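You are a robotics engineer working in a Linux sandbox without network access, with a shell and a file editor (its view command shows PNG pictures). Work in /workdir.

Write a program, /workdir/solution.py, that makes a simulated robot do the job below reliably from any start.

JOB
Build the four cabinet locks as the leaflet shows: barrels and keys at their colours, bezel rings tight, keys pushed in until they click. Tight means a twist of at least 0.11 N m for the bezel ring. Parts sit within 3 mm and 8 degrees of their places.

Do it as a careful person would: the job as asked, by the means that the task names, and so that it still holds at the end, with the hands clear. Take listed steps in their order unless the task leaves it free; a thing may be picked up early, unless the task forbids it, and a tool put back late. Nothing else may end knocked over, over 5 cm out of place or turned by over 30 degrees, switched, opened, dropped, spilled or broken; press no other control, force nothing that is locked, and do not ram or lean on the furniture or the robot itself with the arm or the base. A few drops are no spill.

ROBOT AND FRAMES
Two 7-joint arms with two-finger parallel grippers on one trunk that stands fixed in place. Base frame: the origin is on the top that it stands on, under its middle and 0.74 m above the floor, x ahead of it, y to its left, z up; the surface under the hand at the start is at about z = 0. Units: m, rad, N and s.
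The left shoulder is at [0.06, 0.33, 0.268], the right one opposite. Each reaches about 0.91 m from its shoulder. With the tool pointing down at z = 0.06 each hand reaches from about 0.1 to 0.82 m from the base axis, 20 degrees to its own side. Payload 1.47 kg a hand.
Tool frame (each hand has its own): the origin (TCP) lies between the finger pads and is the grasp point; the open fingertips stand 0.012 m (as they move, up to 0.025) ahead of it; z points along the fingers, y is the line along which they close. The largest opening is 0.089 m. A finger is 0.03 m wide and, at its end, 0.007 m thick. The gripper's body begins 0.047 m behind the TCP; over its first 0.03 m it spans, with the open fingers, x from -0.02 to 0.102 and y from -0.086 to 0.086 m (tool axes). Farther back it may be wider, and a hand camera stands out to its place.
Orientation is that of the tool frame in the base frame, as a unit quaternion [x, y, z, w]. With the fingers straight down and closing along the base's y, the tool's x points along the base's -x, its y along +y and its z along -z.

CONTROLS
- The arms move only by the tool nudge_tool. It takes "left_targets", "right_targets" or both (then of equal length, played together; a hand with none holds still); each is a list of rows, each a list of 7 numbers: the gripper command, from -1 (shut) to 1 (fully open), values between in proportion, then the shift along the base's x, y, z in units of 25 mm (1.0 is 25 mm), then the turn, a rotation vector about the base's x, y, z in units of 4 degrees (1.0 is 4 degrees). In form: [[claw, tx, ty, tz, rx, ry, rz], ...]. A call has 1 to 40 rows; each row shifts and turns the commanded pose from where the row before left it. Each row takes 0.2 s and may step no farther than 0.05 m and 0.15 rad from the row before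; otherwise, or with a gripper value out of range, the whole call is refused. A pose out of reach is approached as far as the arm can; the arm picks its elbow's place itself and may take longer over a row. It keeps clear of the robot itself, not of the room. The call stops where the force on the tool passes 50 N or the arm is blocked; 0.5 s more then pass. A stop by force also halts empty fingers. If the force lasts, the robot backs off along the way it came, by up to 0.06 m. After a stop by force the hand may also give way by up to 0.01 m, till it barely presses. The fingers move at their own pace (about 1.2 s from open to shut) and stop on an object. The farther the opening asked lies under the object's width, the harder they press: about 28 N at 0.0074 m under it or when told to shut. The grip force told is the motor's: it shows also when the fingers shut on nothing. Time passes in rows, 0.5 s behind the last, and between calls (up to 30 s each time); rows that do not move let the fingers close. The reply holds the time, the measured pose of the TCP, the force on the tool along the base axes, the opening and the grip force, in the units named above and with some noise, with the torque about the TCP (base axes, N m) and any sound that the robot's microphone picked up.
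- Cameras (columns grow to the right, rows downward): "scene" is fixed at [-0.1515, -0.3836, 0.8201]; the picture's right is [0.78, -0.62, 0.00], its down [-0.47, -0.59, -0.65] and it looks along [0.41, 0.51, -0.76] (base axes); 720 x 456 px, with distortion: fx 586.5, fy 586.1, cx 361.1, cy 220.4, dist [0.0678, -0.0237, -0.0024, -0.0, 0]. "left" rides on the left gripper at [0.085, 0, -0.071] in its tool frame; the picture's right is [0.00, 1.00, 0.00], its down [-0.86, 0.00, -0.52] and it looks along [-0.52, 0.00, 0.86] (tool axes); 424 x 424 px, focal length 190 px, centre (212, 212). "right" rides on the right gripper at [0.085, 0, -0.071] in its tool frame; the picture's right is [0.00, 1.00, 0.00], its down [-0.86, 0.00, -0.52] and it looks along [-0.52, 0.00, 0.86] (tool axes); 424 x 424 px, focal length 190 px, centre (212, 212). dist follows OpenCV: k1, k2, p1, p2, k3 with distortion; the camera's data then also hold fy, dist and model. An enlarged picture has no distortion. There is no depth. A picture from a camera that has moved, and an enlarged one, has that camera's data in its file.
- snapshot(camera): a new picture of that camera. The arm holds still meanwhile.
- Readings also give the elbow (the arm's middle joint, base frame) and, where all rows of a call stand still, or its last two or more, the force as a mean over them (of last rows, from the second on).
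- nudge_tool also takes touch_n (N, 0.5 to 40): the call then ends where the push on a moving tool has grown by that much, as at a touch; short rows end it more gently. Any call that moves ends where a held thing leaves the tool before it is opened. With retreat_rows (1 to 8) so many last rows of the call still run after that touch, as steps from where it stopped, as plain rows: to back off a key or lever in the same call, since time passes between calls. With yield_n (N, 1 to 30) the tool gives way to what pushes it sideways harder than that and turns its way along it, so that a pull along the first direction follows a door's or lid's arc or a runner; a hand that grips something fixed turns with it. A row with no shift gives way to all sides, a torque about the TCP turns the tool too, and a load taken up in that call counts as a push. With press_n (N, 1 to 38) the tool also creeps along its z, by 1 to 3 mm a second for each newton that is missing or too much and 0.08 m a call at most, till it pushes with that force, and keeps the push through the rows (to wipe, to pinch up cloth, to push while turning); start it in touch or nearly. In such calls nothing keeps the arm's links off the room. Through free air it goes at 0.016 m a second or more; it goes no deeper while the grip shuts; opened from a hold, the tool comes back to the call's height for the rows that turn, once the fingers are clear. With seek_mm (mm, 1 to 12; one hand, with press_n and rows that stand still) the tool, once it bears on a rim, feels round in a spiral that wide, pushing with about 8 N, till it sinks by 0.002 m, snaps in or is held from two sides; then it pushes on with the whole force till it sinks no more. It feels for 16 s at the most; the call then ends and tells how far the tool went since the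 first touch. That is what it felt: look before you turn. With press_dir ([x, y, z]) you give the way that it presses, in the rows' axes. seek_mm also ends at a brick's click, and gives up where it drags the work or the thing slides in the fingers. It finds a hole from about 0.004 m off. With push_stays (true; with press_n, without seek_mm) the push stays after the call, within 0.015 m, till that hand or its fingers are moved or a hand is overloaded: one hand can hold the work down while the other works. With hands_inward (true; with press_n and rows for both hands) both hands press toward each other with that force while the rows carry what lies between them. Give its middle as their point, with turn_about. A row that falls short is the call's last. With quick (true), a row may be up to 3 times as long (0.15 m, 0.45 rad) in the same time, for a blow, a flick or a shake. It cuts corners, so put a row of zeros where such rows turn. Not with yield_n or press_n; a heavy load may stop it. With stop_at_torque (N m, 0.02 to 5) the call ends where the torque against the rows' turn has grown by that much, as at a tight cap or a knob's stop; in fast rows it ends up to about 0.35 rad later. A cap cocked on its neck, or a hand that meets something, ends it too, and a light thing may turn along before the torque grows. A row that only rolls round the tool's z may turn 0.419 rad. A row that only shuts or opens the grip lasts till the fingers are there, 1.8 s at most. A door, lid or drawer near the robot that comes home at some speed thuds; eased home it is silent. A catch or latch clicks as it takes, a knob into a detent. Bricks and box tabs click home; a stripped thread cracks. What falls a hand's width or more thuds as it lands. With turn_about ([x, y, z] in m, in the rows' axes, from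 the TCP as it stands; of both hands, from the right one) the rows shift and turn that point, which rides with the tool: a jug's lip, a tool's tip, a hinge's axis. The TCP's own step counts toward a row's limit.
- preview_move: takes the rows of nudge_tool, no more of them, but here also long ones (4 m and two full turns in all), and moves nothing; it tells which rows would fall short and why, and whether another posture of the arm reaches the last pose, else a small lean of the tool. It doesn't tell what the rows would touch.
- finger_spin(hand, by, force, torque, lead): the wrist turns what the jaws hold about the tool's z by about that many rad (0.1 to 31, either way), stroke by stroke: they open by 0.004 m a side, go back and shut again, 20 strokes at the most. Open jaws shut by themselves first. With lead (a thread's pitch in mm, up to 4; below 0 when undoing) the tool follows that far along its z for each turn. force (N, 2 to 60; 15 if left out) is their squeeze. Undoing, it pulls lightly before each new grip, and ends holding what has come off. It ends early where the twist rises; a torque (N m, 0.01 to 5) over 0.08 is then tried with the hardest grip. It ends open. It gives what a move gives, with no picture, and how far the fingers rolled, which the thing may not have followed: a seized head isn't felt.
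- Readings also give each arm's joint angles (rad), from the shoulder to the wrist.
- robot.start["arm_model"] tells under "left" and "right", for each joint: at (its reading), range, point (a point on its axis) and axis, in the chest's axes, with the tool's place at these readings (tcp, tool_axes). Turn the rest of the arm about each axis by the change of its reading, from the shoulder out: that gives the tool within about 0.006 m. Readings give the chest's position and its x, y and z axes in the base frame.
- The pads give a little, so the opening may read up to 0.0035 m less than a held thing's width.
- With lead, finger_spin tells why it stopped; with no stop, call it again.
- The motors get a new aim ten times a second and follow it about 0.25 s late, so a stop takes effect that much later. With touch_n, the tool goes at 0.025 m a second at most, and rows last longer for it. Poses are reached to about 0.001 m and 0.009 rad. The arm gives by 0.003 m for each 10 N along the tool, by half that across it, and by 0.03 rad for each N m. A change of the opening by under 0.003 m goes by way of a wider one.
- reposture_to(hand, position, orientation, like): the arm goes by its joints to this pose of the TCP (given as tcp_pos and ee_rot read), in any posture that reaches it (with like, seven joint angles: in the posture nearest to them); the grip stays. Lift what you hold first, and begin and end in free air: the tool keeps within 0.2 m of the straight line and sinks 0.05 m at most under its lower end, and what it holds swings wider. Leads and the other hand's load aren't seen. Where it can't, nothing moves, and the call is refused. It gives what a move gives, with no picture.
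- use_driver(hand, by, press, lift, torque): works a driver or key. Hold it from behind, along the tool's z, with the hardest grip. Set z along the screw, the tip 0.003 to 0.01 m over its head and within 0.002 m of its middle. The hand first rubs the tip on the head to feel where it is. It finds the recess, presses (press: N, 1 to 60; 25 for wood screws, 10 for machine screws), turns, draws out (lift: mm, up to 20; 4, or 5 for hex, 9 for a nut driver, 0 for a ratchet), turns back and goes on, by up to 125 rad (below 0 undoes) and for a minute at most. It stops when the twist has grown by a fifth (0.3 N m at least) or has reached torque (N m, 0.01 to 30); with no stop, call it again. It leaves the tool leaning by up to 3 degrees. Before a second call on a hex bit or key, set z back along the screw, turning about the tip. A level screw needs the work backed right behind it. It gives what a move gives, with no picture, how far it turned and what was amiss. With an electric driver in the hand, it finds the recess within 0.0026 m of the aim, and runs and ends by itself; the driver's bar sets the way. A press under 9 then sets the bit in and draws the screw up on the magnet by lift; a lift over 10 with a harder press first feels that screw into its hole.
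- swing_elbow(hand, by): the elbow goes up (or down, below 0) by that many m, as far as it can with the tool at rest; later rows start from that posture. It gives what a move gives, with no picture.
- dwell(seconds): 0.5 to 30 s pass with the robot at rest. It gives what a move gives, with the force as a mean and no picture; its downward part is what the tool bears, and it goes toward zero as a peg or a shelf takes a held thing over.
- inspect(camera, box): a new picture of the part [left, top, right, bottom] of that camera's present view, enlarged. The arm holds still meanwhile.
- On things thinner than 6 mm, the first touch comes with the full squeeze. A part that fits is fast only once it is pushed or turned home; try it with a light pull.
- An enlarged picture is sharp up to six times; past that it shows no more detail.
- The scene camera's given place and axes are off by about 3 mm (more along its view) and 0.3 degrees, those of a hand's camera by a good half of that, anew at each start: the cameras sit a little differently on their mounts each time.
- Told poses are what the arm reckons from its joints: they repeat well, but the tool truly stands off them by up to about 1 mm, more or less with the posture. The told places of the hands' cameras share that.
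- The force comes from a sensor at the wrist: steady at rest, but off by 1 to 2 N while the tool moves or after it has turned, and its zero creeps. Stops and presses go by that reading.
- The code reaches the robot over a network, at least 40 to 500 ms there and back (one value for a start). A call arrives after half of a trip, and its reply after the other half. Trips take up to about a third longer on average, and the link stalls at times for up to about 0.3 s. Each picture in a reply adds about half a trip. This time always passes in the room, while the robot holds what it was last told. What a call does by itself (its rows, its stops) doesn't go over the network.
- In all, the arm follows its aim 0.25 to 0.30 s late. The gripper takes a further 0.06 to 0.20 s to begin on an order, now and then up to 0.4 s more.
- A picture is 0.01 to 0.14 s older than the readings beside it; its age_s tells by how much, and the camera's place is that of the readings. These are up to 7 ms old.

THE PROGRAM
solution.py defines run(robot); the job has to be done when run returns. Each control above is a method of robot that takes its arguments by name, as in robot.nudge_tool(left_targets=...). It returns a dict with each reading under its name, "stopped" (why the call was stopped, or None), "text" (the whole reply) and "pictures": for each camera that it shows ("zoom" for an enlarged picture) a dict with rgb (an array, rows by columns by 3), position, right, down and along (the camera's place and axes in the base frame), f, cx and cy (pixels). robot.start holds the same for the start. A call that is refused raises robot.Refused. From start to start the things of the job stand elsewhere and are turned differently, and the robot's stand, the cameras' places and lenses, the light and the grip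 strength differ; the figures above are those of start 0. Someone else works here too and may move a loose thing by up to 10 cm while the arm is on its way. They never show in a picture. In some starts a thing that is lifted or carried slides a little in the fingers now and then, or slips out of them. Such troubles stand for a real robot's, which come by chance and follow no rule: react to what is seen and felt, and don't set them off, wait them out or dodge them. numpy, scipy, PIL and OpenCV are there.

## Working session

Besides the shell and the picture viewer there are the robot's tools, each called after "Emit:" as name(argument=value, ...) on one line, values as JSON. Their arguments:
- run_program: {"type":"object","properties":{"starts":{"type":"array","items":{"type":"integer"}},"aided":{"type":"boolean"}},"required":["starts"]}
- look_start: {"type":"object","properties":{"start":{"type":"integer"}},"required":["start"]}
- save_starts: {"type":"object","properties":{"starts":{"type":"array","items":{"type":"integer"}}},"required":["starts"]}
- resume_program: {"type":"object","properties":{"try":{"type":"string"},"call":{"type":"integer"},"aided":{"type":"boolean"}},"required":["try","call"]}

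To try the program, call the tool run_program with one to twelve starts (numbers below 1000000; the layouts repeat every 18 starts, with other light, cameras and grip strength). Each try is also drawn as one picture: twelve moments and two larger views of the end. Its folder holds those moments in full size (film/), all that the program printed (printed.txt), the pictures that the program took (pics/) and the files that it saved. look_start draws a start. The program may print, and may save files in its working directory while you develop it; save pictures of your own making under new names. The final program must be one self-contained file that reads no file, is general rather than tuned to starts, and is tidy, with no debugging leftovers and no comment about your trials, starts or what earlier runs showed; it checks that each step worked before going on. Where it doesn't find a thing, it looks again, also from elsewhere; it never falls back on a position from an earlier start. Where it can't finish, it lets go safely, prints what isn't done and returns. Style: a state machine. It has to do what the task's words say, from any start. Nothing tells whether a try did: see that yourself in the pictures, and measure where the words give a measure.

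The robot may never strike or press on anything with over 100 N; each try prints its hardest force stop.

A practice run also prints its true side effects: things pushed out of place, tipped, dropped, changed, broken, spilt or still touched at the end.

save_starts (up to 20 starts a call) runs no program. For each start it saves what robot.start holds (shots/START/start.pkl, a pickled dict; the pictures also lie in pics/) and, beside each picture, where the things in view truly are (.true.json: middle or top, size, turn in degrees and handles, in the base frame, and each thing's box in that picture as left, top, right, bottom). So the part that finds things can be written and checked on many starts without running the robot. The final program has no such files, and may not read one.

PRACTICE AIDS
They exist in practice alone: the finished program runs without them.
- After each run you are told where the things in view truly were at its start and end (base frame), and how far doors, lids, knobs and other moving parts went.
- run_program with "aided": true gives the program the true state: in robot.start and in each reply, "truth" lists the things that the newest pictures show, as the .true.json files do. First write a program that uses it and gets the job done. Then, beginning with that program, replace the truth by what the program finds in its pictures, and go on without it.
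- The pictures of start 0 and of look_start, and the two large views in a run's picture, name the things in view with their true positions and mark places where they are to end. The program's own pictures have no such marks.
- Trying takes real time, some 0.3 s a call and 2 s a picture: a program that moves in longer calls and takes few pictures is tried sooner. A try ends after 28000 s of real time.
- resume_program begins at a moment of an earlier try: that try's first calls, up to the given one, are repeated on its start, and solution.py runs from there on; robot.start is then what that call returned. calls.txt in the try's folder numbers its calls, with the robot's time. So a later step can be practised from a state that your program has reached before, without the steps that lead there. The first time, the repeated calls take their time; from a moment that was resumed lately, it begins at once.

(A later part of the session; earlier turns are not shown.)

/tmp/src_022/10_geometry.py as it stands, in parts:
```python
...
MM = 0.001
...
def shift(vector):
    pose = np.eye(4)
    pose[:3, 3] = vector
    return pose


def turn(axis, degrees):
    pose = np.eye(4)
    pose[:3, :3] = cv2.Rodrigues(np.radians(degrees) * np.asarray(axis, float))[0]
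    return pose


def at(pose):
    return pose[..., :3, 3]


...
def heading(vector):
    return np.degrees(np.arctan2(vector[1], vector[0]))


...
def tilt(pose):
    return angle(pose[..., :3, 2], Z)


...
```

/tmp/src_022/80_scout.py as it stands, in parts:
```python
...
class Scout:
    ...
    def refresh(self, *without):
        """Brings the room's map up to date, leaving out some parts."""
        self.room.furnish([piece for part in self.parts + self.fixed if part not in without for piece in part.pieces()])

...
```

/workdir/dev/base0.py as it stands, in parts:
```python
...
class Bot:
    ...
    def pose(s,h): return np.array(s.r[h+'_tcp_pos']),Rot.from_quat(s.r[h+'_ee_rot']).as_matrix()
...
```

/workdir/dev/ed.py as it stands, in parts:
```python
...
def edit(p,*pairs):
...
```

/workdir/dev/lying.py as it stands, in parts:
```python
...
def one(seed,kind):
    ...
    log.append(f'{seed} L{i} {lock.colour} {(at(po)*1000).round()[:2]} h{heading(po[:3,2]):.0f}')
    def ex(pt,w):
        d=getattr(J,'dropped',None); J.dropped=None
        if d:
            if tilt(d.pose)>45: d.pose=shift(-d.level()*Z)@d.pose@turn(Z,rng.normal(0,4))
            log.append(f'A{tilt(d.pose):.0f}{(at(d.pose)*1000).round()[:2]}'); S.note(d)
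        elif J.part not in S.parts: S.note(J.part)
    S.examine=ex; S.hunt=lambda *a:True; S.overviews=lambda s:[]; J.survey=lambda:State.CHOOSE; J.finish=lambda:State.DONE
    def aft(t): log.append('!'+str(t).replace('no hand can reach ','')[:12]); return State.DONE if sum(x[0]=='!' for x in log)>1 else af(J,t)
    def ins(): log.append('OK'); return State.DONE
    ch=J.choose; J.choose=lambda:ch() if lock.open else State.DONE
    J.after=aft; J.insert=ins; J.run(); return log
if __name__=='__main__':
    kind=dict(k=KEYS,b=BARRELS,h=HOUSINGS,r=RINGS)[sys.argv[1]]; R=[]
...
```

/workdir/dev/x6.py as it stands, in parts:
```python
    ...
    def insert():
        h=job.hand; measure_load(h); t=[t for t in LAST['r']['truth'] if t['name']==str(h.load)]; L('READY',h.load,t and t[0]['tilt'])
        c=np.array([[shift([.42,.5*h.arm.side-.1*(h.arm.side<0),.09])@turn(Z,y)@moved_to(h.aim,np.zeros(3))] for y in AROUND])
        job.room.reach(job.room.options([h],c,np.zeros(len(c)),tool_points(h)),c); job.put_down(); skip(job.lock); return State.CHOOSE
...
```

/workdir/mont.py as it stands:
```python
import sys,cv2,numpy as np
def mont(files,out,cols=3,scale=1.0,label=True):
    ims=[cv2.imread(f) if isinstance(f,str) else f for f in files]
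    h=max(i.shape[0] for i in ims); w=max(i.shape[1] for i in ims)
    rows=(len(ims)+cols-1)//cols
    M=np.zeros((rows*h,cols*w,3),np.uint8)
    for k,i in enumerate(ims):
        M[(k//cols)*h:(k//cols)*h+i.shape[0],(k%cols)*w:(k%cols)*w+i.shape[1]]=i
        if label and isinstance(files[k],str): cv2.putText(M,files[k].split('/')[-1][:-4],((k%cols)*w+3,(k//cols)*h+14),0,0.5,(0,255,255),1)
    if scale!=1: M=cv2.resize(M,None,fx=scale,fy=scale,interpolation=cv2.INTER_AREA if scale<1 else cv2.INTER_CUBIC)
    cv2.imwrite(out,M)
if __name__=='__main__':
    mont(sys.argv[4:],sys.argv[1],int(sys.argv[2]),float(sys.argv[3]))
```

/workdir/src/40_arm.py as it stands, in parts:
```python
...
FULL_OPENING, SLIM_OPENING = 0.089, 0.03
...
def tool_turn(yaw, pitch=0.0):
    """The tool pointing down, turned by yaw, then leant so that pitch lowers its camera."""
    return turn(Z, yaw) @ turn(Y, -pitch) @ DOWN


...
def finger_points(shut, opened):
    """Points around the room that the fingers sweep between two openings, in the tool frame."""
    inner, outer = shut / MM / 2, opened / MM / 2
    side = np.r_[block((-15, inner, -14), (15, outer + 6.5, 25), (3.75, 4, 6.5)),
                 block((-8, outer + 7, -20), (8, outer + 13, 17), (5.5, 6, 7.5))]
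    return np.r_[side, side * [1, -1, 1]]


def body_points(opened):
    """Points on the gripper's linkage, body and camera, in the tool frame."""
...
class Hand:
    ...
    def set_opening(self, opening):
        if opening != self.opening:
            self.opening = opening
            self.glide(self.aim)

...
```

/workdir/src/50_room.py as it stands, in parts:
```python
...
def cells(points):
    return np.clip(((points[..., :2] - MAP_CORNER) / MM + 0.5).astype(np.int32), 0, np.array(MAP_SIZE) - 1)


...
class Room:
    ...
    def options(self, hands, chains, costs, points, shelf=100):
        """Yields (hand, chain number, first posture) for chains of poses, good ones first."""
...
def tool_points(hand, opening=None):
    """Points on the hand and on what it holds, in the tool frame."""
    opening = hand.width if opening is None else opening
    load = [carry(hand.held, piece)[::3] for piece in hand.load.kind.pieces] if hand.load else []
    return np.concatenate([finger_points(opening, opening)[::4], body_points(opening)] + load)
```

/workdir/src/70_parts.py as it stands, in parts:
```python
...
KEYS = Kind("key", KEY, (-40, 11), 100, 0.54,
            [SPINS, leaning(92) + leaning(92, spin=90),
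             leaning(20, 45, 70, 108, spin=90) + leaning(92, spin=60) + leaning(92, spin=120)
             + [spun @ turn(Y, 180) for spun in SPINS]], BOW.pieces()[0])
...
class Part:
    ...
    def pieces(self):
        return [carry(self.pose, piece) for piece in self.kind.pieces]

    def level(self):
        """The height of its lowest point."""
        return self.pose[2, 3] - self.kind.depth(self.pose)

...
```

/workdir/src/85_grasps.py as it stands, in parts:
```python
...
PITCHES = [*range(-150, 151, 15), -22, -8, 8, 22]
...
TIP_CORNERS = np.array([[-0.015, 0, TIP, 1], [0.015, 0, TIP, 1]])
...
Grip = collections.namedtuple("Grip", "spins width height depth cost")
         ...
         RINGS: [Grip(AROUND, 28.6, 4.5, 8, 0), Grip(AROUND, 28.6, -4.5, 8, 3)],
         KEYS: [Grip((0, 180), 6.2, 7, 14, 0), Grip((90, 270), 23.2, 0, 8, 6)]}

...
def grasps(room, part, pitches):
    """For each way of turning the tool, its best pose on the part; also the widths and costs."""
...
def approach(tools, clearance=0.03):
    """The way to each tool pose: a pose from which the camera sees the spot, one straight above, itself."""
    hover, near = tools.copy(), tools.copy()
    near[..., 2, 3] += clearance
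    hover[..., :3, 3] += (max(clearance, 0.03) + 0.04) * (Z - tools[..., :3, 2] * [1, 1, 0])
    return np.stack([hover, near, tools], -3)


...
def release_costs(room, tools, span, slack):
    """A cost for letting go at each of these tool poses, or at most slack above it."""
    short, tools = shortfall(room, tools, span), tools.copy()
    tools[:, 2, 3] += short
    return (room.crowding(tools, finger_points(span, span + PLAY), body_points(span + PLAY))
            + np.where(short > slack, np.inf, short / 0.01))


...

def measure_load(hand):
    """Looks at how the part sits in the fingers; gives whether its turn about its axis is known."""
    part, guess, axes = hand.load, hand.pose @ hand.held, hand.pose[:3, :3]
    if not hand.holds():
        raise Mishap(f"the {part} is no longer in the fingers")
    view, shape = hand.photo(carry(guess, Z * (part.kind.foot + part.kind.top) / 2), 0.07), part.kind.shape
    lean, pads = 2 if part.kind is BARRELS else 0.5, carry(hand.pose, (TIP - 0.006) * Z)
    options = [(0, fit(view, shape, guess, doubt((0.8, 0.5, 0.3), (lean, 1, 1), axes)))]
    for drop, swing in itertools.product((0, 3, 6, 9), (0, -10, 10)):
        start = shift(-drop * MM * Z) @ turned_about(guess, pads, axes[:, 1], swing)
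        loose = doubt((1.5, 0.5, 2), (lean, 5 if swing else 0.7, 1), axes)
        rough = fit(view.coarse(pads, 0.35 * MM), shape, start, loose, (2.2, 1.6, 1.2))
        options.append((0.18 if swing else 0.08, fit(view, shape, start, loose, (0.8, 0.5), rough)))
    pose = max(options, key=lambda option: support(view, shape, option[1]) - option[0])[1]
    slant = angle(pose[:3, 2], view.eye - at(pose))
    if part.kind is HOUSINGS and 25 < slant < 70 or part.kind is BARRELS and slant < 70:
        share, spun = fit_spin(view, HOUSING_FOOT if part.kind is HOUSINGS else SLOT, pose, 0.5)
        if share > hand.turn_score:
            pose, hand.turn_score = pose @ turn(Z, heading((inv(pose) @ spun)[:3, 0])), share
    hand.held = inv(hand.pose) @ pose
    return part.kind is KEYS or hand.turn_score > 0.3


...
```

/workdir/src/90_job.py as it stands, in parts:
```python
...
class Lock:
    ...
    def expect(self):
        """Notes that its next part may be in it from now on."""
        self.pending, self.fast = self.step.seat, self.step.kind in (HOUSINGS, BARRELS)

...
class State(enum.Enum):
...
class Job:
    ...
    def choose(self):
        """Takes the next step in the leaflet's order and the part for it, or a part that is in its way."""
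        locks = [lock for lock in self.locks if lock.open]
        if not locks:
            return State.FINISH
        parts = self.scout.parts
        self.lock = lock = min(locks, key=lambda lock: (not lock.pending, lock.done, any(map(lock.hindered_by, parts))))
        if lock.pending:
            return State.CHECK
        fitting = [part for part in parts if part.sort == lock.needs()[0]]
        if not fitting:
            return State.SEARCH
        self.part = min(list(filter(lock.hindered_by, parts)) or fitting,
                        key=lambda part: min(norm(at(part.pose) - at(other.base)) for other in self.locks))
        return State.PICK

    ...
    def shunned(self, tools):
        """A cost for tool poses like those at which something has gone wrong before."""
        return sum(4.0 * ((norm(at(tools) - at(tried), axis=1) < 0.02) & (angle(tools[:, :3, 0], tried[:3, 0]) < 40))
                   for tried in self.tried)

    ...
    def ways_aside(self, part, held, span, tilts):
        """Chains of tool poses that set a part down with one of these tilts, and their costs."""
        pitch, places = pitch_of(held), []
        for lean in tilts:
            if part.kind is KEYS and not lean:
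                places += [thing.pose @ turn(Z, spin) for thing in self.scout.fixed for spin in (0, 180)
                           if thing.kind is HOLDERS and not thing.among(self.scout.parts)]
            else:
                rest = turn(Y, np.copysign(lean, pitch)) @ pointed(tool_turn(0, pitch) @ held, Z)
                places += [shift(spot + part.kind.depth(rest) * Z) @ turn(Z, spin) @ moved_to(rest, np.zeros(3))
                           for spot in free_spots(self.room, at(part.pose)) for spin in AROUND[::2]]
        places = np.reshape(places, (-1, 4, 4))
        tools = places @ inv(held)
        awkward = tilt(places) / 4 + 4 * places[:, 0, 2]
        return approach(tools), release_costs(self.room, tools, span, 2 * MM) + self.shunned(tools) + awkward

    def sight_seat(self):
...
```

```bash
cd /workdir && cat dev/dry.py dev/fake.py dev/lib.py; cat dev/trace.py
```

```text
exec(open('/workdir/dev/lib.py').read()); exec(open('/workdir/dev/fake.py').read())
def glide(self,t,*a,**k):
    q,ok=self.arm.solve(t[None],self.posture[None]); assert ok[0] or True
    self.pose=self.aim=t; self.posture=q[0]; self.stopped=None
Hand.glide=glide
def so(self,o): self.opening=o; self.width=o or self.width-PLAY
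Hand.set_opening=so; Hand.screw=lambda *a,**k:True
def feel(self,t,*a): glide(self,t); return 0
Hand.feel=feel
sight=lambda h,p,r:(Part(*p.sort,p.pose,1),None)
def measure_load(h):
    s=angle(h.held[:3,2],at(h.mount)-at(h.held)); k=h.load.kind
    return k is KEYS or (k is HOUSINGS and 25<s<70) or (k is BARRELS and s<70)
fit_spin=lambda v,s,p,pl:(1,p)
def check(self):
    l=self.lock; l.pending=None; l.stack.append(Part(l.step.built,l.needs()[0][1],l.place(l.step.end))); self.scout.fixed.append(l.stack[-1]); self.scout.refresh(); return State.CHOOSE
Job.check=check
rel=Job.release
def release(self,h):
    self.dropped=self.hand.load and Part(*self.hand.load.sort,shift(.003*Z)@self.hand.pose@self.hand.held,1); rel(self,h)
Job.release=release
rg=Job.reach_grasp
def reach_grasp(self,p):
    t0=time.time(); g,w=rg(self,p); h=inv(g)@p.pose
    if tilt(h)<179 or abs(h[0,3])>.001 or time.time()-t0>2: print('   ',p,(at(p.pose)*1000).round(),f'tilt {tilt(p.pose):.0f}',self.hand.name,f'tooltilt {180-tilt(g):.0f} pitch {np.degrees(np.arctan2(-h[0,2],-h[2,2])):.0f}',(at(h)*1000).round(1),w,f'{time.time()-t0:.1f}s')
    return g,w
Job.reach_grasp=reach_grasp
af=Job.after
def after(self,t): print('    MISHAP',t); return af(self,t)
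Job.after=after
CR=[0]; hop0=Room.hop
def hop(s,h,p,q,*a):
    CR[0]+=s.cramped(h,q); return hop0(s,h,p,q,*a)
Room.hop=hop
for i in [int(a) for a in sys.argv[1:]]:
    H,S=fake(i); J=Job(H[0].robot); J.hands,J.scout,J.room,J.hand=H,S,S.room,H[0]
    for h in H: h.set_opening(.03)
    T=fake_bench(i,S); print(i); t0=time.time()
    n=[r for r in RUNS if r%18==i]; log=load10(n[0])[1] if n else []
    for t in T:
        k,c=kind_of(t['name'])
        if not k: continue
        po=shift(np.array(t['centre'])+[0,0,.015*(k is KEYS)])@turn(Z,t['yaw']+90*(k is KEYS))
        if t['tilt']>5:
            V=[e['v'] for e in log if e['tag']==t['name'] and norm(e['point']-t['centre'])<.01]
            if V: po=S.identify(V[:2],at(po),[(k,c)]).pose
            else:
                a=raised(circle(.014),0); d=-(a*height_at(S.room.floor,at(po)+a)[:,None]).sum(0); po=shift(at(po))@turn(Z,heading(d))@turn(Y,t['tilt'])
        S.note(Part(k,c,po,1))
    S.fixed+=[Part(CUPS,None,S.fixture@shift([x,-.205,.015])) for x in(-.051,.003,.057,.111)]; S.refresh()
    def survey():
        J.locks=[Lock(c,S.fixture@shift(y*MM*Y)) for c,y in zip(S.colours,NEST_ROW)]; return State.CHOOSE
    J.survey=survey
    def ex(p,w):
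        if getattr(J,'dropped',None): print('    aside',J.dropped,(at(J.dropped.pose)*1000).round()); S.note(J.dropped); J.dropped=None
    S.examine=ex; S.hunt=lambda *a:False; S.overviews=lambda s:[]
    J.run(); print('  ',[l.done for l in J.locks],len(S.moves),'moves',CR,'cramped',f'{time.time()-t0:.0f}s')
# kinematic stand-in for the robot, to try the planner offline
def fake(i,verbose=False):
    r=FakeRobot(i); H=[Hand(r,n) for n in HANDS]; S=Scout(H); S.moves=[]
    def rp(self,pose,posture):
        self.pose=self.aim=pose; self.posture=posture; S.moves.append((self.name,pose,posture))
        if verbose: print('   rep',self.name,at(pose),posture.round(2))
    Hand.can_follow=lambda s,p:True; Hand.reposture=rp; Hand.photo=lambda self,p,f:(self.name,self.pose,self.posture)
    return H,S
def fake_bench(i,S,ly=0):
    T=layout(i); N=['green key','red key','blue key','yellow key']; k=[t for t in T if t['name'] in N][0]
    x=k['centre'][0]+0.051-0.054*N.index(k['name']); y=k['centre'][1]+.2645
    g=globals(); old={n:g[n] for n in('find_fixture','mark_colours','find_boards','find_leaflet')}
    g['find_fixture']=lambda v:shift([x,y,0]); g['mark_colours']=lambda v,f:list(COLOURS)
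    g['find_boards']=lambda v:[raised(oblong(.228,.128,0,(x+.029,y+s*.235)),.008) for s in(-1,1)]
    LF={2:(.466,.138,0),4:(.495,-.09,7.5),7:(.497,-.11,-3.5),8:(.47,.108,-2),9:(.4825,-.208,11),12:(.51,0,0),13:(.508,.031,0),14:(.517,-.058,-6),16:(.486,-.142,0),5:(.5,-.17,0),10:(.5,0,0)}.get(i,(x+.205,y,0))
    g['find_leaflet']=lambda v:shift([LF[0],LF[1],0])@turn(Z,LF[2]); S.map_bench([]); g.update(old)
    return T
import sys,glob,pickle,time,json
sys.path[:0]=['/workdir/dev','/workdir']
for _f in sorted(glob.glob('/workdir/src/*.py')): exec(compile(open(_f).read(),_f,'exec'))
from mont import mont
np.set_printoptions(precision=4,suppress=True,linewidth=200)
def mkview(p,mount=np.eye(4)):
    c=np.eye(4); c[:3]=np.array([p[k] for k in('right','down','along','position')]).T
    return View(p['rgb'],c@mount,p['f'],(p['cx'],p['cy']))
def loadpic(f):
    f=f[:-4] if f.endswith('.png') else f
    d=json.load(open(f+'.json')); d['rgb']=cv2.imread(f+'.png')[:,:,::-1].copy(); return d
def draw(view,items,centre=None,size=0.06,out=420,text=''):
    """items: (shape,pose)"""
    if centre is None: c=view.size/2-.5; half=view.size[0]/2
    else: c=view.project(centre); half=size/2/view.grain(centre)
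    s=out/2/half; M=np.array([[s,0,out/2-s*c[0]],[0,s,out/2-s*c[1]]])
    im=cv2.warpAffine(view.rgb[:,:,::-1].astype(np.float32),M,(out,out),flags=cv2.INTER_CUBIC).clip(0,255)
    im=(255*(im/max(im.max(),1))**.75).astype(np.uint8).copy()
    for k,(sh,po) in enumerate(items):
        for u in view.edges(sh,po)[1]:
            u=M@[*u,1]; cv2.circle(im,(int(u[0]*16),int(u[1]*16)),12,[(0,0,255),(0,255,0),(255,0,255),(0,255,255)][k%4],-1,cv2.LINE_AA,4)
    cv2.putText(im,text,(3,14),0,.5,(0,255,255)); return im
def tune(make,params,cases,firm,rounds=3,step=0.15,fixed=()):
    """cases: list of [views,pose]; maximises support over dims"""
    def total(p,keep=False):
        sh=make(**p); s=[]
        for c in cases:
            po=fit(c[0],sh,c[2] if len(c)>2 else c[1],firm,(0.8,0.5),start=c[1]); s.append(support(c[0],sh,po))
            if keep: c[1]=po
        return np.mean(s)
    for r in range(rounds):
        for k in params:
            if k in fixed: continue
            d=np.array([-2,-1,0,1,2])*step; v=[total({**params,k:params[k]+x}) for x in d]
            a,b,_=np.polyfit(d,v,2); params[k]=round(float(params[k]+(np.clip(-b/2/a,d[0],d[-1]) if a<0 else d[np.argmax(v)])),2)
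        print(round(total(params,True),3),params,flush=True)
    return params
class FakeRobot:
    class Refused(Exception): pass
    def __init__(s,i): s.start=pickle.load(open(f'/workdir/shots/{i}/start.pkl','rb'))
def layout(i):
    T=[]
    for c in ('scene','left','right'):
        d=json.load(open(f'/workdir/shots/{i}/pics/000_{c}.true.json')); d=d if isinstance(d,list) else d[[k for k in d if isinstance(d[k],list)][0]]
        for t in d:
            if not any(u['name']==t['name'] and u['centre']==t['centre'] for u in T): T.append(t)
    return T
RUNS=(38,40,43,44,45,48,49,50,52)
def load10(n):
    truth,log,sk,F=pickle.load(open(f'/workdir/runs/010_start{n}/log.pkl','rb'))
    for e in log: e['v']=View(e['rgb'],e['told']@sk[e['hand']],e['f'],e['c'],e['screens'])
    for h in HANDS:
        g=np.median([e['v'].tones(carry(F,np.array([[x,y,10] for x in(-12,0,12,22) for y in(-56,0,56)])*MM)) for e in log if e['tag']=='calib' and e['hand']==h],(0,1))
        for e in log:
            if e['hand']==h: e['v'].grey=g
    return truth,log,F
def kind_of(name):
    k=[k for k in (HOUSINGS,BARRELS,RINGS,KEYS) if k.name in name]; return (k[0],name.split()[0] if k[0].paint is not None else None) if k else (None,None)
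def floor_of(F):
    fl=np.zeros(MAP_SIZE,np.float32); x,y,_=at(F)
    for p in [raised(oblong(.228,.128,0,(x+.029,y+s*.235)),.008) for s in(-1,1)]+[carry(F,p) for p in FIXTURE.pieces()]: stamp(fl,p)
    return fl
ORDER=(HOUSINGS,BARRELS,RINGS,KEYS)
def views_of(run):
    f=open(glob.glob(f'/workdir/runs/{run}*/views.pkl')[0],'rb'); out=[]
    while True:
        try: e=pickle.load(f)
        except EOFError: return out
        e['v']=View(cv2.imdecode(e.pop('jpg'),1),e['cam'],e['f'],e['c'],e['screens'],e['grey']); out.append(e)


# ---- development tracing (not part of the final program)
import pickle as _pk, time as _tm, traceback as _tb, resource as _rs
def run(robot):
    t0=_tm.time(); out=open('trace.txt','w'); meta=[]; tag=['']; clock=[0.0]
    def L(*a): print(f'{_tm.time()-t0:5.0f} {clock[0]:5.0f}',*a,file=out,flush=True)
    globals()['L']=L
    mm=lambda v:(np.asarray(v)*1000).round(1).tolist()
    P=lambda p:f'{mm(at(p))} tilt {tilt(p):.1f} yaw {heading(p[:3,0]):.1f}'
    last=globals()['LAST']={}; ncall=[0]; globals()['TAG']=tag
    class Proxy:
        Refused=robot.Refused; start=robot.start
        def __getattr__(s,n):
            def f(**k):
                ncall[0]+=1
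                try: r=getattr(robot,n)(**k)
                except robot.Refused as e: L('  REFUSED',n,str(e)[:200]); raise
                last['r']=r; clock[0]=r.get('time_s',clock[0]); t=r.get('text','')
                if r.get('stopped') or 'heard' in t: L('  !',ncall[0],n,r.get('stopped'),t[t.find('heard'):][:60].split('\n')[0] if 'heard' in t else '')
                if n=='finger_spin': L('  spin',' | '.join(x for x in t.split('\n') if not x.startswith(('left_','right_','chest','time'))),r[k['hand']+'_joint angles'][6],r[k['hand']+'_tcp_pos'])
                return r
            return f
    def wrap(owner,name,after):
        f=owner[name] if isinstance(owner,dict) else getattr(owner,name)
        def g(*a,**k):
            r=f(*a,**k); after(r,*a,**k); return r
        owner.__setitem__(name,g) if isinstance(owner,dict) else setattr(owner,name,g)
    def ph(v,h,point,field):
        meta.append(dict(n=ncall[0],tag=tag[0],hand=h.name,cam=v.camera,told=camera_pose(last['r']['pictures']['zoom']),f=v.focal,c=v.centre,screens=v.screens,grey=h.grey,pose=h.pose,aim=h.aim,point=point,held=h.held,load=h.load and str(h.load),truth=last['r'].get('truth'),jpg=cv2.imencode('.png',v.rgb)[1] if tag[0]!='survey' or field<.1 else cv2.imencode('.jpg',v.rgb,[1,98])[1]))
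        _pk.dump(meta.pop(),pics); pics.flush()
    pics=open('views.pkl','wb'); G=globals()
    wrap(Hand,'photo',ph)
    wrap(Hand,'feel',lambda r,h,t,f,*a:L(f'  feel #{ncall[0]} left {r*1000:.1f} off',mm(at(h.pose)-at(t))[:2],'F',h.force.round(1).tolist(),'w',mm(h.width)))
    wrap(Hand,'move',lambda r,h,*t:norm(at(h.pose)-at(h.aim))>.0012 and L('  landed off',mm(at(h.pose)-at(h.aim))))
    wrap(Hand,'set_opening',lambda r,h,o:o==0 and L('  shut',mm(h.width),'F',h.force.round(1).tolist()))
    wrap(Hand,'reposture',lambda r,h,p,q:abs(h.posture-q).max()>.4 and L('  posture off',q.round(2),h.posture.round(2)))
    wrap(Scout,'note',lambda r,s,p:L(f'  note #{ncall[0]}',p,P(p.pose),f'{p.score:.2f}'))
    wrap(Scout,'examine',lambda r,s,p,w:L(f'  examined #{ncall[0]}',mm(p)))
    wrap(Scout,'calibrate',lambda r,s,e:L('  fixture',P(s.fixture),s.colours))
    wrap(G,'sight',lambda r,h,p,reach:L(f'  sight #{ncall[0]}',p,mm(at(r[0].pose)-at(p.pose)),f'{r[0].score:.2f}'))
    wrap(G,'fit_spin',lambda r,v,s,p,pl:L(f'  fit_spin {r[0]:.2f} yaw {half_turn(heading(r[1][:3,0])):.1f}'))
    wrap(Job,'reach_grasp',lambda r,j,p:L('  grasp',j.hand.name,P(r[0]),'held',P(inv(r[0])@p.pose),'q',j.hand.posture.round(2).tolist()))
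    def mis(r,j,t):
        L('MISHAP',t)
        if j.mishaps>=G.get('MAXMIS',8): raise RuntimeError('too many mishaps')
    wrap(Job,'after',mis)
    wrap(Finder,'locate',lambda r,f,k,c,p:tag[0]=='check' and L(f'  check #{ncall[0]}',r,P(inv(p)@r.pose),f'{r.score:.2f}'))
    ml=G['measure_load']
    def ml2(h):
        b=h.held; r=ml(h); L(f'  load #{ncall[0]}',mm(at(h.held)-at(b)),f'swing {angle(b[:3,2],h.held[:3,2]):.1f}',r); return r
    G['measure_load']=ml2
    for st in State:
        n=st.name.lower()
        if n=='done': continue
        def mk(n,f):
            def g(j):
                tag[0]=n
                if n!='choose': L(n.upper(),f'#{ncall[0]}',j.lock and j.lock.colour,j.part)
                return f(j)
            return g
        setattr(Job,n,mk(n,getattr(Job,n)))
    job=Job(Proxy())
    if 'EXPERIMENT' in G: G['EXPERIMENT'](job,L)
    try:
        job.run()
    except Exception:
        L(_tb.format_exc()); print('CRASH')
    L('END mishaps',job.mishaps,'cpu',round(_tm.process_time()),'MB',_rs.getrusage(0).ru_maxrss//1024,[l.done for l in job.locks])
```

```bash
cd /workdir && cat dev/x6.py; (timeout 500 python dev/lying.py k "range(12)" v)
```

```text
MAXMIS=45
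def EXPERIMENT(job,L):
    """practice only: every barrel and key falls once after its lift; it is then brought over its lock and dumped"""
    G=globals(); rng=np.random.default_rng(int(abs(job.robot.start['pictures']['scene']['position'][1])*1e6)); done=set(); G['TRIES_PER_STEP']=6
    def skip(l): l.stack.append(Part(l.step.built,l.needs()[0][1],l.place(l.step.end))); l.failures=0
    ch=job.choose
    def choose():
        for l in job.locks:
            if l.done<4 and not l.open: L('GAVEUP',l.colour,l.step.kind.name,l.trouble); skip(l)
            while l.done<4 and l.step.kind not in G.get('KINDS',(BARRELS,KEYS)): skip(l)
        return ch()
    job.choose=choose; f=job.carry
    def carry_():
        key=(job.lock.step.kind,job.lock.colour); h=job.hand
        if key not in done:
            done.add(key); h.glide(shift(np.r_[rng.normal(0,.008,2),rng.uniform(-.03,.01)])@h.aim@turn(X,rng.normal(0,5))); h.set_opening(h.width+.012); h.set_opening(0); L('DROPPED',h.load)
        return f()
    job.carry=carry_
    def insert():
        h=job.hand; measure_load(h); t=[t for t in LAST['r']['truth'] if t['name']==str(h.load)]; L('READY',h.load,t and t[0]['tilt'])
        c=np.array([[shift([.42,.5*h.arm.side-.1*(h.arm.side<0),.09])@turn(Z,y)@moved_to(h.aim,np.zeros(3))] for y in AROUND])
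        job.room.reach(job.room.options([h],c,np.zeros(len(c)),tool_points(h)),c); job.put_down(); skip(job.lock); return State.CHOOSE
    job.insert=insert
    ph=Hand.photo; seen=[]
    def photo(h,*a):
        v=ph(h,*a)
        for t in LAST['r'].get('truth') or []:
            k=(t['name'],np.round(t['centre'],2).tolist())
            if t.get('tilt',0)>8 and t['name']==str(job.part) and t['centre'][2]<.06 and k not in seen: seen.append(k); L('  TRUE',t['centre'],t['tilt'])
        return v
    Hand.photo=photo
0 L15 green [ 222 -257] h-40 !the green ke !the green ke
1 L8 green [ 224 -204] h-18 !the green ke !the green ke
2 L15 yellow [ 326 -237] h-176 !the yellow k !the yellow k
3 L14 red [ 291 -437] h58 !the red key !the red key
4 L13 blue [ 432 -283] h-26 A0[ 407 -216] OK
5 L12 blue [ 379 -209] h-125 !the blue key !the blue key
6 L8 green [ 257 -305] h135 A90[330 -80] A90[330 -80] !the green ke !the green ke
7 L17 green [ 200 -280] h58 A0[ 407 -216] OK
8 L12 yellow [ 461 -296] h80 !the yellow k !the yellow k
9 L7 blue [ 332 -417] h22 !the blue key !the blue key
10 L13 blue [ 357 -186] h-57 !the blue key !the blue key
11 L2 red [ 275 -281] h133 A90[330  40] A90[330  80] A90[330 140] A90[330 140] A90[330 140] A90[330 140] A90[330 140] !the red key !the red key
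key 2 of 12 steps 1.75
```

```bash
cd /workdir && python - <<'E'
import sys; sys.path.insert(0,'/workdir/dev'); from ed import edit
edit('80',("""        axis = part.pose[:3, 2]
        if part.kind is not KEYS:
            part.pose = shift(at(part.pose)) @ turn(Z, heading(axis)) @ turn(Y, tilt(part.pose))
""","""        axis, flat = part.pose[:3, 2], part.kind is KEYS and abs(part.pose[2, 1]) > 0.975
        if part.kind is not KEYS or flat:
            part.pose = shift(at(part.pose)) @ turn(Z, heading(axis)) @ turn(Y, tilt(part.pose)) @ turn(Z, 90 * flat)
"""))
edit('85',("for side in (0, -6, 6, -10, 10, -13, 13)","for side in (0, -6, 6, -10, 10, -13.5, 13.5)"))
E
(timeout 560 python dev/lying.py k "range(0,15)" v > /tmp/a.txt &  timeout 560 python dev/lying.py k "range(15,30)" v > /tmp/b.txt; wait; cat /tmp/a.txt /tmp/b.txt)
```

```text
0 L15 green [ 222 -257] h-40 !the green ke !the green ke
1 L8 green [ 224 -204] h-18 !the green ke !the green ke
2 L15 yellow [ 326 -237] h-176 !the yellow k !the yellow k
3 L14 red [ 291 -437] h58 !the red key !the red key
4 L13 blue [ 432 -283] h-26 OK
5 L12 blue [ 379 -209] h-125 !the blue key !the blue key
6 L8 green [ 257 -305] h135 OK
7 L17 green [ 200 -280] h58 OK
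8 L12 yellow [ 461 -296] h80 !the yellow k !the yellow k
9 L7 blue [ 332 -417] h22 !the blue key !the blue key
10 L13 blue [ 357 -186] h-57 !the blue key !the blue key
11 L2 red [ 275 -281] h133 A90[330  40] A90[330  80] A90[330  80] A90[330  80] A90[330  80] A90[330  80] A90[330  80] A90[330  80] A90[330  80] A90[33
12 L11 yellow [ 403 -231] h1 !the yellow k !the yellow k
13 L16 blue [ 335 -296] h103 A90[ 210 -100] OK
14 L2 blue [ 323 -274] h57 OK
key 5 of 15 steps 1.67
15 L16 green [ 272 -366] h16 !the green ke !the green ke
16 L9 green [ 232 -297] h-71 OK
17 L13 blue [ 321 -237] h-67 A90[410 -80] OK
18 L16 yellow [ 367 -292] h30 !the yellow k !the yellow k
19 L10 yellow [ 416 -398] h158 A90[ 430 -140] A90[ 370 -180] A90[ 370 -160] A90[ 370 -160] A90[ 370 -160] A90[ 370 -160] A90[ 370 -160] A90[ 370 -160]
20 L16 yellow [ 378 -295] h2 !the yellow k !the yellow k
21 L5 blue [ 406 -379] h32 OK
22 L13 yellow [ 351 -183] h-59 !the yellow k !the yellow k
23 L0 green [ 171 -184] h78 OK
24 L6 yellow [ 382 -389] h164 A90[ 370 -160] A90[ 370 -160] A90[ 370 -160] A90[ 370 -160] A90[ 370 -160] A90[ 370 -160] A90[ 370 -160] A90[ 370 -160] 
25 L9 red [ 331 -279] h-77 A90[ 210 -100] OK
26 L15 yellow [ 405 -235] h-178 A90[ 370 -120] A90[ 370 -120] A90[ 370 -120] A90[ 370 -120] A90[ 370 -120] A90[ 370 -120] A90[ 370 -120] A90[ 370 -120
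27 L0 green [ 181 -221] h109 OK
28 L11 blue [ 325 -286] h-173 !the blue key !the blue key
29 L16 red [ 241 -394] h-133 A0[ 299 -316] OK
key 7 of 15 steps 3.53
```

```bash
cd /workdir && cat > /tmp/v.py <<'E'
import sys; sys.argv=['x']
src=open('/workdir/dev/lying.py').read(); src=src[:src.index("if __name__")].replace("    def ex(pt,w):","    return J,S,p\n    def ex(pt,w):"); exec(src)
ims=[]
for seed in (0,1,2,3,5,8,9,10,12,15,18,20):
    J,S,p=one(seed,KEYS); S.refresh(p); h=S.room.heights[0]; c=cells(at(p.pose)); 
    im=cv2.applyColorMap((h[c[0]-70:c[0]+70,c[1]-70:c[1]+70]/0.07*255).clip(0,255).astype(np.uint8),cv2.COLORMAP_JET); im=cv2.resize(im,None,fx=2,fy=2,interpolation=0)
    for pc in p.pieces():
        u=(cells(pc)-c+70)[:,::-1]*2; cv2.polylines(im,[cv2.convexHull(np.int32(u))],True,(255,255,255))
    t,w,co=grasps(S.room,p,PITCHES); print(seed,np.isfinite(co).sum(),round(tilt(p.pose),1),round(p.level()*1000,1),at(p.pose), sum(1 for _ in S.room.options(J.hands,approach(t),co,tool_points(J.hand,.02))))
    cv2.putText(im,str(seed),(3,14),0,.5,(0,255,255)); ims.append(im)
cv2.imwrite('/tmp/m.png',np.vstack([np.hstack(ims[i:i+4]) for i in (0,4,8)]))
E
timeout 300 python /tmp/v.py
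```

```text
0 0 93.3 8.0 [ 0.2223 -0.2567  0.0116] 0
1 0 91.5 8.0 [ 0.2238 -0.2044  0.0113] 0
2 0 87.5 8.0 [ 0.3258 -0.2365  0.0115] 0
3 0 90.5 0.0 [ 0.2915 -0.4367  0.0054] 0
5 0 90.5 8.0 [ 0.3792 -0.2088  0.0112] 0
8 0 93.9 0.0 [ 0.4613 -0.2962  0.0038] 0
9 0 90.2 0.0 [ 0.3322 -0.4172  0.0031] 0
10 0 88.1 8.0 [ 0.3574 -0.1865  0.0114] 0
12 0 87.7 8.0 [ 0.4032 -0.231   0.0115] 0
15 0 92.0 0.0 [ 0.2724 -0.3661  0.0034] 0
18 0 91.4 8.0 [ 0.3674 -0.2924  0.0113] 0
20 0 93.1 8.0 [ 0.3775 -0.295   0.0116] 0
```

View /tmp/m.png

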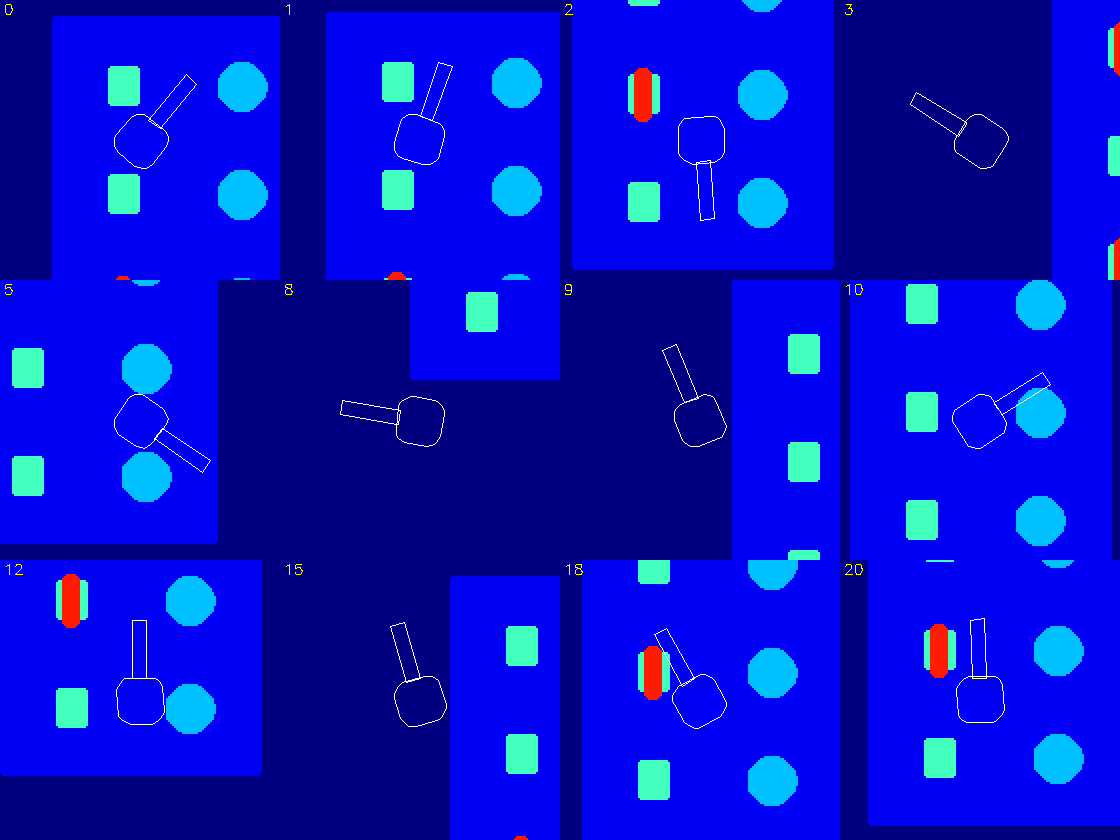

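```bash
cd /workdir && python - <<'E'
import sys; sys.path.insert(0,'/workdir/dev'); from ed import edit
edit('85',("Grip((90, 270), 23.2, 0, 8, 6)]}","Grip((90, 270), 23.2, 0, 8, 6), Grip((90, 270), 7, -29.5, 3, 12)]}"),
("def measure_load(hand):",'''def retake_costs(room, places):
    """A cost for laying a part down where no hand can come at its top from low down, to stand it up."""
    costs, hands, points = np.zeros(len(places)), room.hands, body_points(SLIM_OPENING)
    for lean in (45, 60):
        tools = np.array([shift(at(place)) @ tool_turn(heading(place[:3, 2]), -lean) @ shift(-TIP_CORNERS[0, :3])
                          for place in places])
        crowding = room.crowding(tools, finger_points(0, SLIM_OPENING), points)
        good = [index for _, index, _ in room.options(hands, approach(tools), crowding, points)]
        costs += 4 * ~np.isin(range(len(places)), good)
    return costs


def measure_load(hand):'''))
edit('90',("""        awkward = tilt(places) / 4 + 4 * places[:, 0, 2]
        return approach(tools), release_costs(self.room, tools, span, 2 * MM) + self.shunned(tools) + awkward
""","""        lying = tilt(places) > 45
        costs = release_costs(self.room, tools, span, np.where(lying, 8, 2) * MM) + self.shunned(tools)
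        if lying.any():
            costs[lying] += 20 + retake_costs(self.room, places[lying])
        return approach(tools), costs
"""))
E
cat > dev/ly.sh <<'E'
#!/bin/sh
# ly.sh kind n [v]
cd /workdir; h=$(($2/2)); (timeout 560 python dev/lying.py $1 "range(0,$h)" $3 > /tmp/a.txt 2>&1 &  timeout 560 python dev/lying.py $1 "range($h,$2)" $3 > /tmp/b.txt 2>&1; wait; cat /tmp/a.txt /tmp/b.txt)
E
chmod +x dev/ly.sh; time dev/ly.sh k 30 v
```

```text
0 L15 green [ 222 -257] h-40 !the green ke !the green ke
1 L8 green [ 224 -204] h-18 !the green ke !the green ke
2 L15 yellow [ 326 -237] h-176 !the yellow k !the yellow k
3 L14 red [ 291 -437] h58 A90[ 430 -120] OK
4 L13 blue [ 432 -283] h-26 OK
5 L12 blue [ 379 -209] h-125 !the blue key !the blue key
6 L8 green [ 257 -305] h135 OK
7 L17 green [ 200 -280] h58 OK
8 L12 yellow [ 461 -296] h80 A90[430 -80] OK
9 L7 blue [ 332 -417] h22 A90[210 -40] OK
10 L13 blue [ 357 -186] h-57 !the blue key !the blue key
11 L2 red [ 275 -281] h133 A90[ 430 -160] OK
12 L11 yellow [ 403 -231] h1 !the yellow k !the yellow k
13 L16 blue [ 335 -296] h103 A90[ 430 -120] OK
14 L2 blue [ 323 -274] h57 OK
key 9 of 15 steps 0.73
15 L16 green [ 272 -366] h16 A90[ 430 -120] OK
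16 L9 green [ 232 -297] h-71 OK
17 L13 blue [ 321 -237] h-67 A90[410 -80] OK
18 L16 yellow [ 367 -292] h30 !the yellow k !the yellow k
19 L10 yellow [ 416 -398] h158 A90[430 -80] OK
20 L16 yellow [ 378 -295] h2 !the yellow k !the yellow k
21 L5 blue [ 406 -379] h32 OK
22 L13 yellow [ 351 -183] h-59 !the yellow k !the yellow k
23 L0 green [ 171 -184] h78 OK
24 L6 yellow [ 382 -389] h164 A90[ 430 -140] OK
25 L9 red [ 331 -279] h-77 A90[210  80] OK
26 L15 yellow [ 405 -235] h-178 A90[ 370 -120] OK
27 L0 green [ 181 -221] h109 OK
28 L11 blue [ 325 -286] h-173 !the blue key !the blue key
29 L16 red [ 241 -394] h-133 A0[ 299 -316] OK
key 11 of 15 steps 0.73
real	0m30.295s
user	0m53.640s
sys	0m3.357s
```

```bash
cd /workdir && python - <<'E'
import sys; sys.path.insert(0,'/workdir/dev'); from ed import edit
edit('90',("""        self.lock = lock = min(locks, key=lambda lock: (not lock.pending, lock.done, any(map(lock.hindered_by, parts))))
""","""        self.lock = lock = min(locks, key=lambda lock: (
            not lock.pending, lock.done, lock.failures > 2, any(map(lock.hindered_by, parts))))
"""))
s=open('dev/lying.py').read()
s=s.replace("    def ins(): log.append('OK'); return State.DONE\n","""    def ins():
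        if J.lock is lock or kind.paint is None: log.append('OK'); return State.DONE
        J.lock.expect(); J.hand.load=None; J.hand.set_opening(.03); return State.CHECK
""").replace("if sum(x[0]=='!' for x in log)>1","if sum(x[0]=='!' for x in log)>4").replace("[:12]","[:6]")
open('dev/lying.py','w').write(s)
E
time dev/ly.sh k 60
```

```text
0 L15 green [ 222 -257] h-40 !the gr !the gr !the gr !the gr !the gr
1 L8 green [ 224 -204] h-18 !the gr !the gr !the gr !the gr !the gr
2 L15 yellow [ 326 -237] h-176 !the ye !the ye !the ye !the ye !the ye
5 L12 blue [ 379 -209] h-125 !the bl !the bl !the bl !the bl !the bl
10 L13 blue [ 357 -186] h-57 !the bl !the bl !the bl !the bl !the bl
12 L11 yellow [ 403 -231] h1 !the ye !the ye !the ye !the ye !the ye
18 L16 yellow [ 367 -292] h30 !the ye !the ye !the ye !the ye !the ye
20 L16 yellow [ 378 -295] h2 !the ye !the ye !the ye A90[ 430 -140] OK
22 L13 yellow [ 351 -183] h-59 !the ye !the ye !the ye !the ye !the ye
28 L11 blue [ 325 -286] h-173 !the bl !the bl !the bl !the bl !the bl
key 21 of 30 steps 1.73
30 L1 red [ 296 -241] h-72 !the re !the re !the re !the re !the re
31 L9 blue [ 362 -295] h170 !the bl !the bl !the bl !the bl !the bl
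34 L1 red [ 279 -229] h3 !the re !the re !the re !the re !the re
41 L11 blue [ 421 -234] h21 !the bl !the bl !the bl !the bl !the bl
46 L9 blue [ 381 -286] h-176 !the bl !the bl !the bl !the bl !the bl
49 L0 yellow [ 455 -208] h-135 !the ye !the ye !the ye !the ye !the ye
50 L14 blue [ 336 -343] h-10 !the bl !the bl !the bl !the bl !the bl
51 L6 blue [ 352 -286] h40 !the bl !the bl !the bl !the bl !the bl
53 L13 red [ 271 -185] h-24 !the re !the re !the re !the re !the re
54 L5 red [ 302 -372] h-20 !the re !the re !the re !the re !the re
55 L17 blue [ 381 -150] h122 !the bl !the bl !the bl !the bl !the bl
56 L6 green [ 297 -290] h129 !the gr !the gr !the gr !the gr !the gr
57 L1 green [ 263 -240] h-162 !the gr !the gr !the gr !the gr !the gr
59 L14 green [ 264 -381] h-124 !the gr !the gr !the gr !the gr !the gr
key 16 of 30 steps 2.2
real	1m2.589s
user	1m56.098s
sys	0m5.281s
```

```bash
cd /workdir && for d in runs/0{11,12,13,14,15,16,17,19,21,22}_*; do [ -f $d/trace.txt ] && { n=$(grep -c "^.*PICK" $d/trace.txt); l=$(grep -n -E "PICK|left the tool|no longer in" $d/trace.txt | awk '/PICK/{k++; p=$0} /MISHAP/{print "  slip at pick",k,substr(p,length(p)-18)}'); echo "$d picks $n $l"; }; done
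```

```text
runs/011_start55 picks 16 
runs/011_start57 picks 16   slip at pick 8 #314 yellow housing
runs/012_start55 picks 17   slip at pick 4 K #194 blue housing
runs/012_start57 picks 16 
runs/014_start84 picks 0 
runs/015_start55 picks 0 
runs/015_start84 picks 0 
runs/016_start73 picks 13 
runs/016_start74 picks 12 
runs/016_start75 picks 13 
runs/016_start81 picks 12 
runs/016_start82 picks 13 
runs/016_start83 picks 13 
runs/016_start86 picks 13 
runs/016_start88 picks 13 
runs/019_start94 picks 19 
runs/019_start98 picks 16 
runs/021_start102 picks 19 
runs/021_start103 picks 17 
runs/021_start105 picks 16 
runs/021_start107 picks 16 
runs/021_start92 picks 18   slip at pick 1 CK #177 red housing
runs/021_start95 picks 18 
runs/021_start97 picks 16 
runs/021_start99 picks 17 
runs/022_start108 picks 18 
runs/022_start109 picks 17 
runs/022_start111 picks 21   slip at pick 3  #234 green housing
runs/022_start114 picks 17 
runs/022_start118 picks 16 
runs/022_start119 picks 17 
runs/022_start122 picks 16 
runs/022_start124 picks 17 
```

```bash
cd /workdir && time dev/ly.sh h 60; dev/ly.sh b 60
```

```text
0 L15 green [ 16 246] h6 !the ho !the ho !the ho !the ho !the ho
housing 29 of 30 steps 1.3
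40 L10 green [ 88 217] h21 !the ho !the ho !the ho !the ho !the ho
52 L17 green [407 261] h2 A90[430  80] A90[370 120] A90[370 120] A90[370 120] A90[370 120] A90[370 120] A90[370 120] A90[370 120] A90[370 120] A90[370
55 L17 blue [ 67 -29] h83 !the ho !the ho !the ho !the ho !the ho
housing 27 of 30 steps 2.03
1 L8 green [ 348 -179] h147 !the gr !the gr !the gr !the gr !the gr
2 L15 yellow [  65 -231] h33 !the ye !the ye !the ye !the ye !the ye
14 L2 blue [ 215 -212] h-50 !the bl !the bl !the bl !the bl !the bl
barrel 27 of 30 steps 1.63
42 L1 blue [ 298 -237] h133 !the bl !the bl !the bl !the bl !the bl
44 L12 red [ 349 -231] h-16 !the re !the re !the re A90[ 370 -100] A0[430 -40] OK
45 L16 green [ 427 -150] h-68 A90[ 410 -140] A90[ 410 -140] A90[ 410 -140] A90[ 410 -140] A90[ 410 -140] A90[ 410 -140] A90[ 410 -140] A90[ 410 -140] 
59 L14 green [ 528 -298] h136 !the gr !the gr !the gr !the gr !the gr
barrel 27 of 30 steps 2.13
real	3m21.824s
user	5m36.847s
sys	0m4.686s
```

```bash
cd /workdir && time dev/ly.sh r 24 v
```

```text
0 L15 green [425 324] h6 !a free !a free !a free !a free !a free
1 L8 green [283 308] h-18 !a free !a free !a free !a free !a free
2 L15 yellow [193 193] h33 !a free !a free !a free !a free !a free
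3 L14 red [63 79] h-150 !a free !a free !a free !a free !a free
4 L13 blue [505 374] h29 !a free !a free !a free !a free !a free
5 L12 blue [382 242] h-37 !a free !a free !a free !a free !a free
6 L8 green [249 331] h119 !a free !a free !a free !a free !a free
7 L17 green [343 305] h81 !a free !a free !a free !a free !a free
8 L12 yellow [348 198] h-76 !a free !a free !a free !a free !a free
9 L7 blue [458 -43] h-80 !a free !a free !a free !a free !a free
10 L13 blue [486 289] h54 !a free !a free !a free !a free !a free
11 L2 red [113 177] h10 !a free !a free !a free !a free !a free
bezel ring 0 of 12 steps 4.0
12 L11 yellow [415 272] h65 !a free !a free !a free !a free !a free
13 L16 blue [343 199] h94 !a free !a free !a free !a free !a free
14 L2 blue [354 251] h-50 !a free !a free !a free !a free !a free
15 L16 green [409 163] h16 !a free !a free !a free !a free !a free
16 L9 green [296 227] h125 !a free !a free !a free !a free !a free
17 L13 blue [523 297] h133 !a free !a free !a free !a free !a free
18 L16 yellow [285 199] h30 !a free !a free !a free !a free !a free
19 L10 yellow [215 270] h22 !a free !a free !a free !a free !a free
20 L16 yellow [367 224] h-172 !a free !a free !a free !a free !a free
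21 L5 blue [612  95] h32 !a free !a free !a free !a free !a free
22 L13 yellow [226 258] h-59 !a free !a free !a free !a free !a free
23 L0 green [360 145] h41 A90[430  60] OK
bezel ring 1 of 12 steps 3.75
real	1m40.151s
user	3m9.005s
sys	0m4.553s
```

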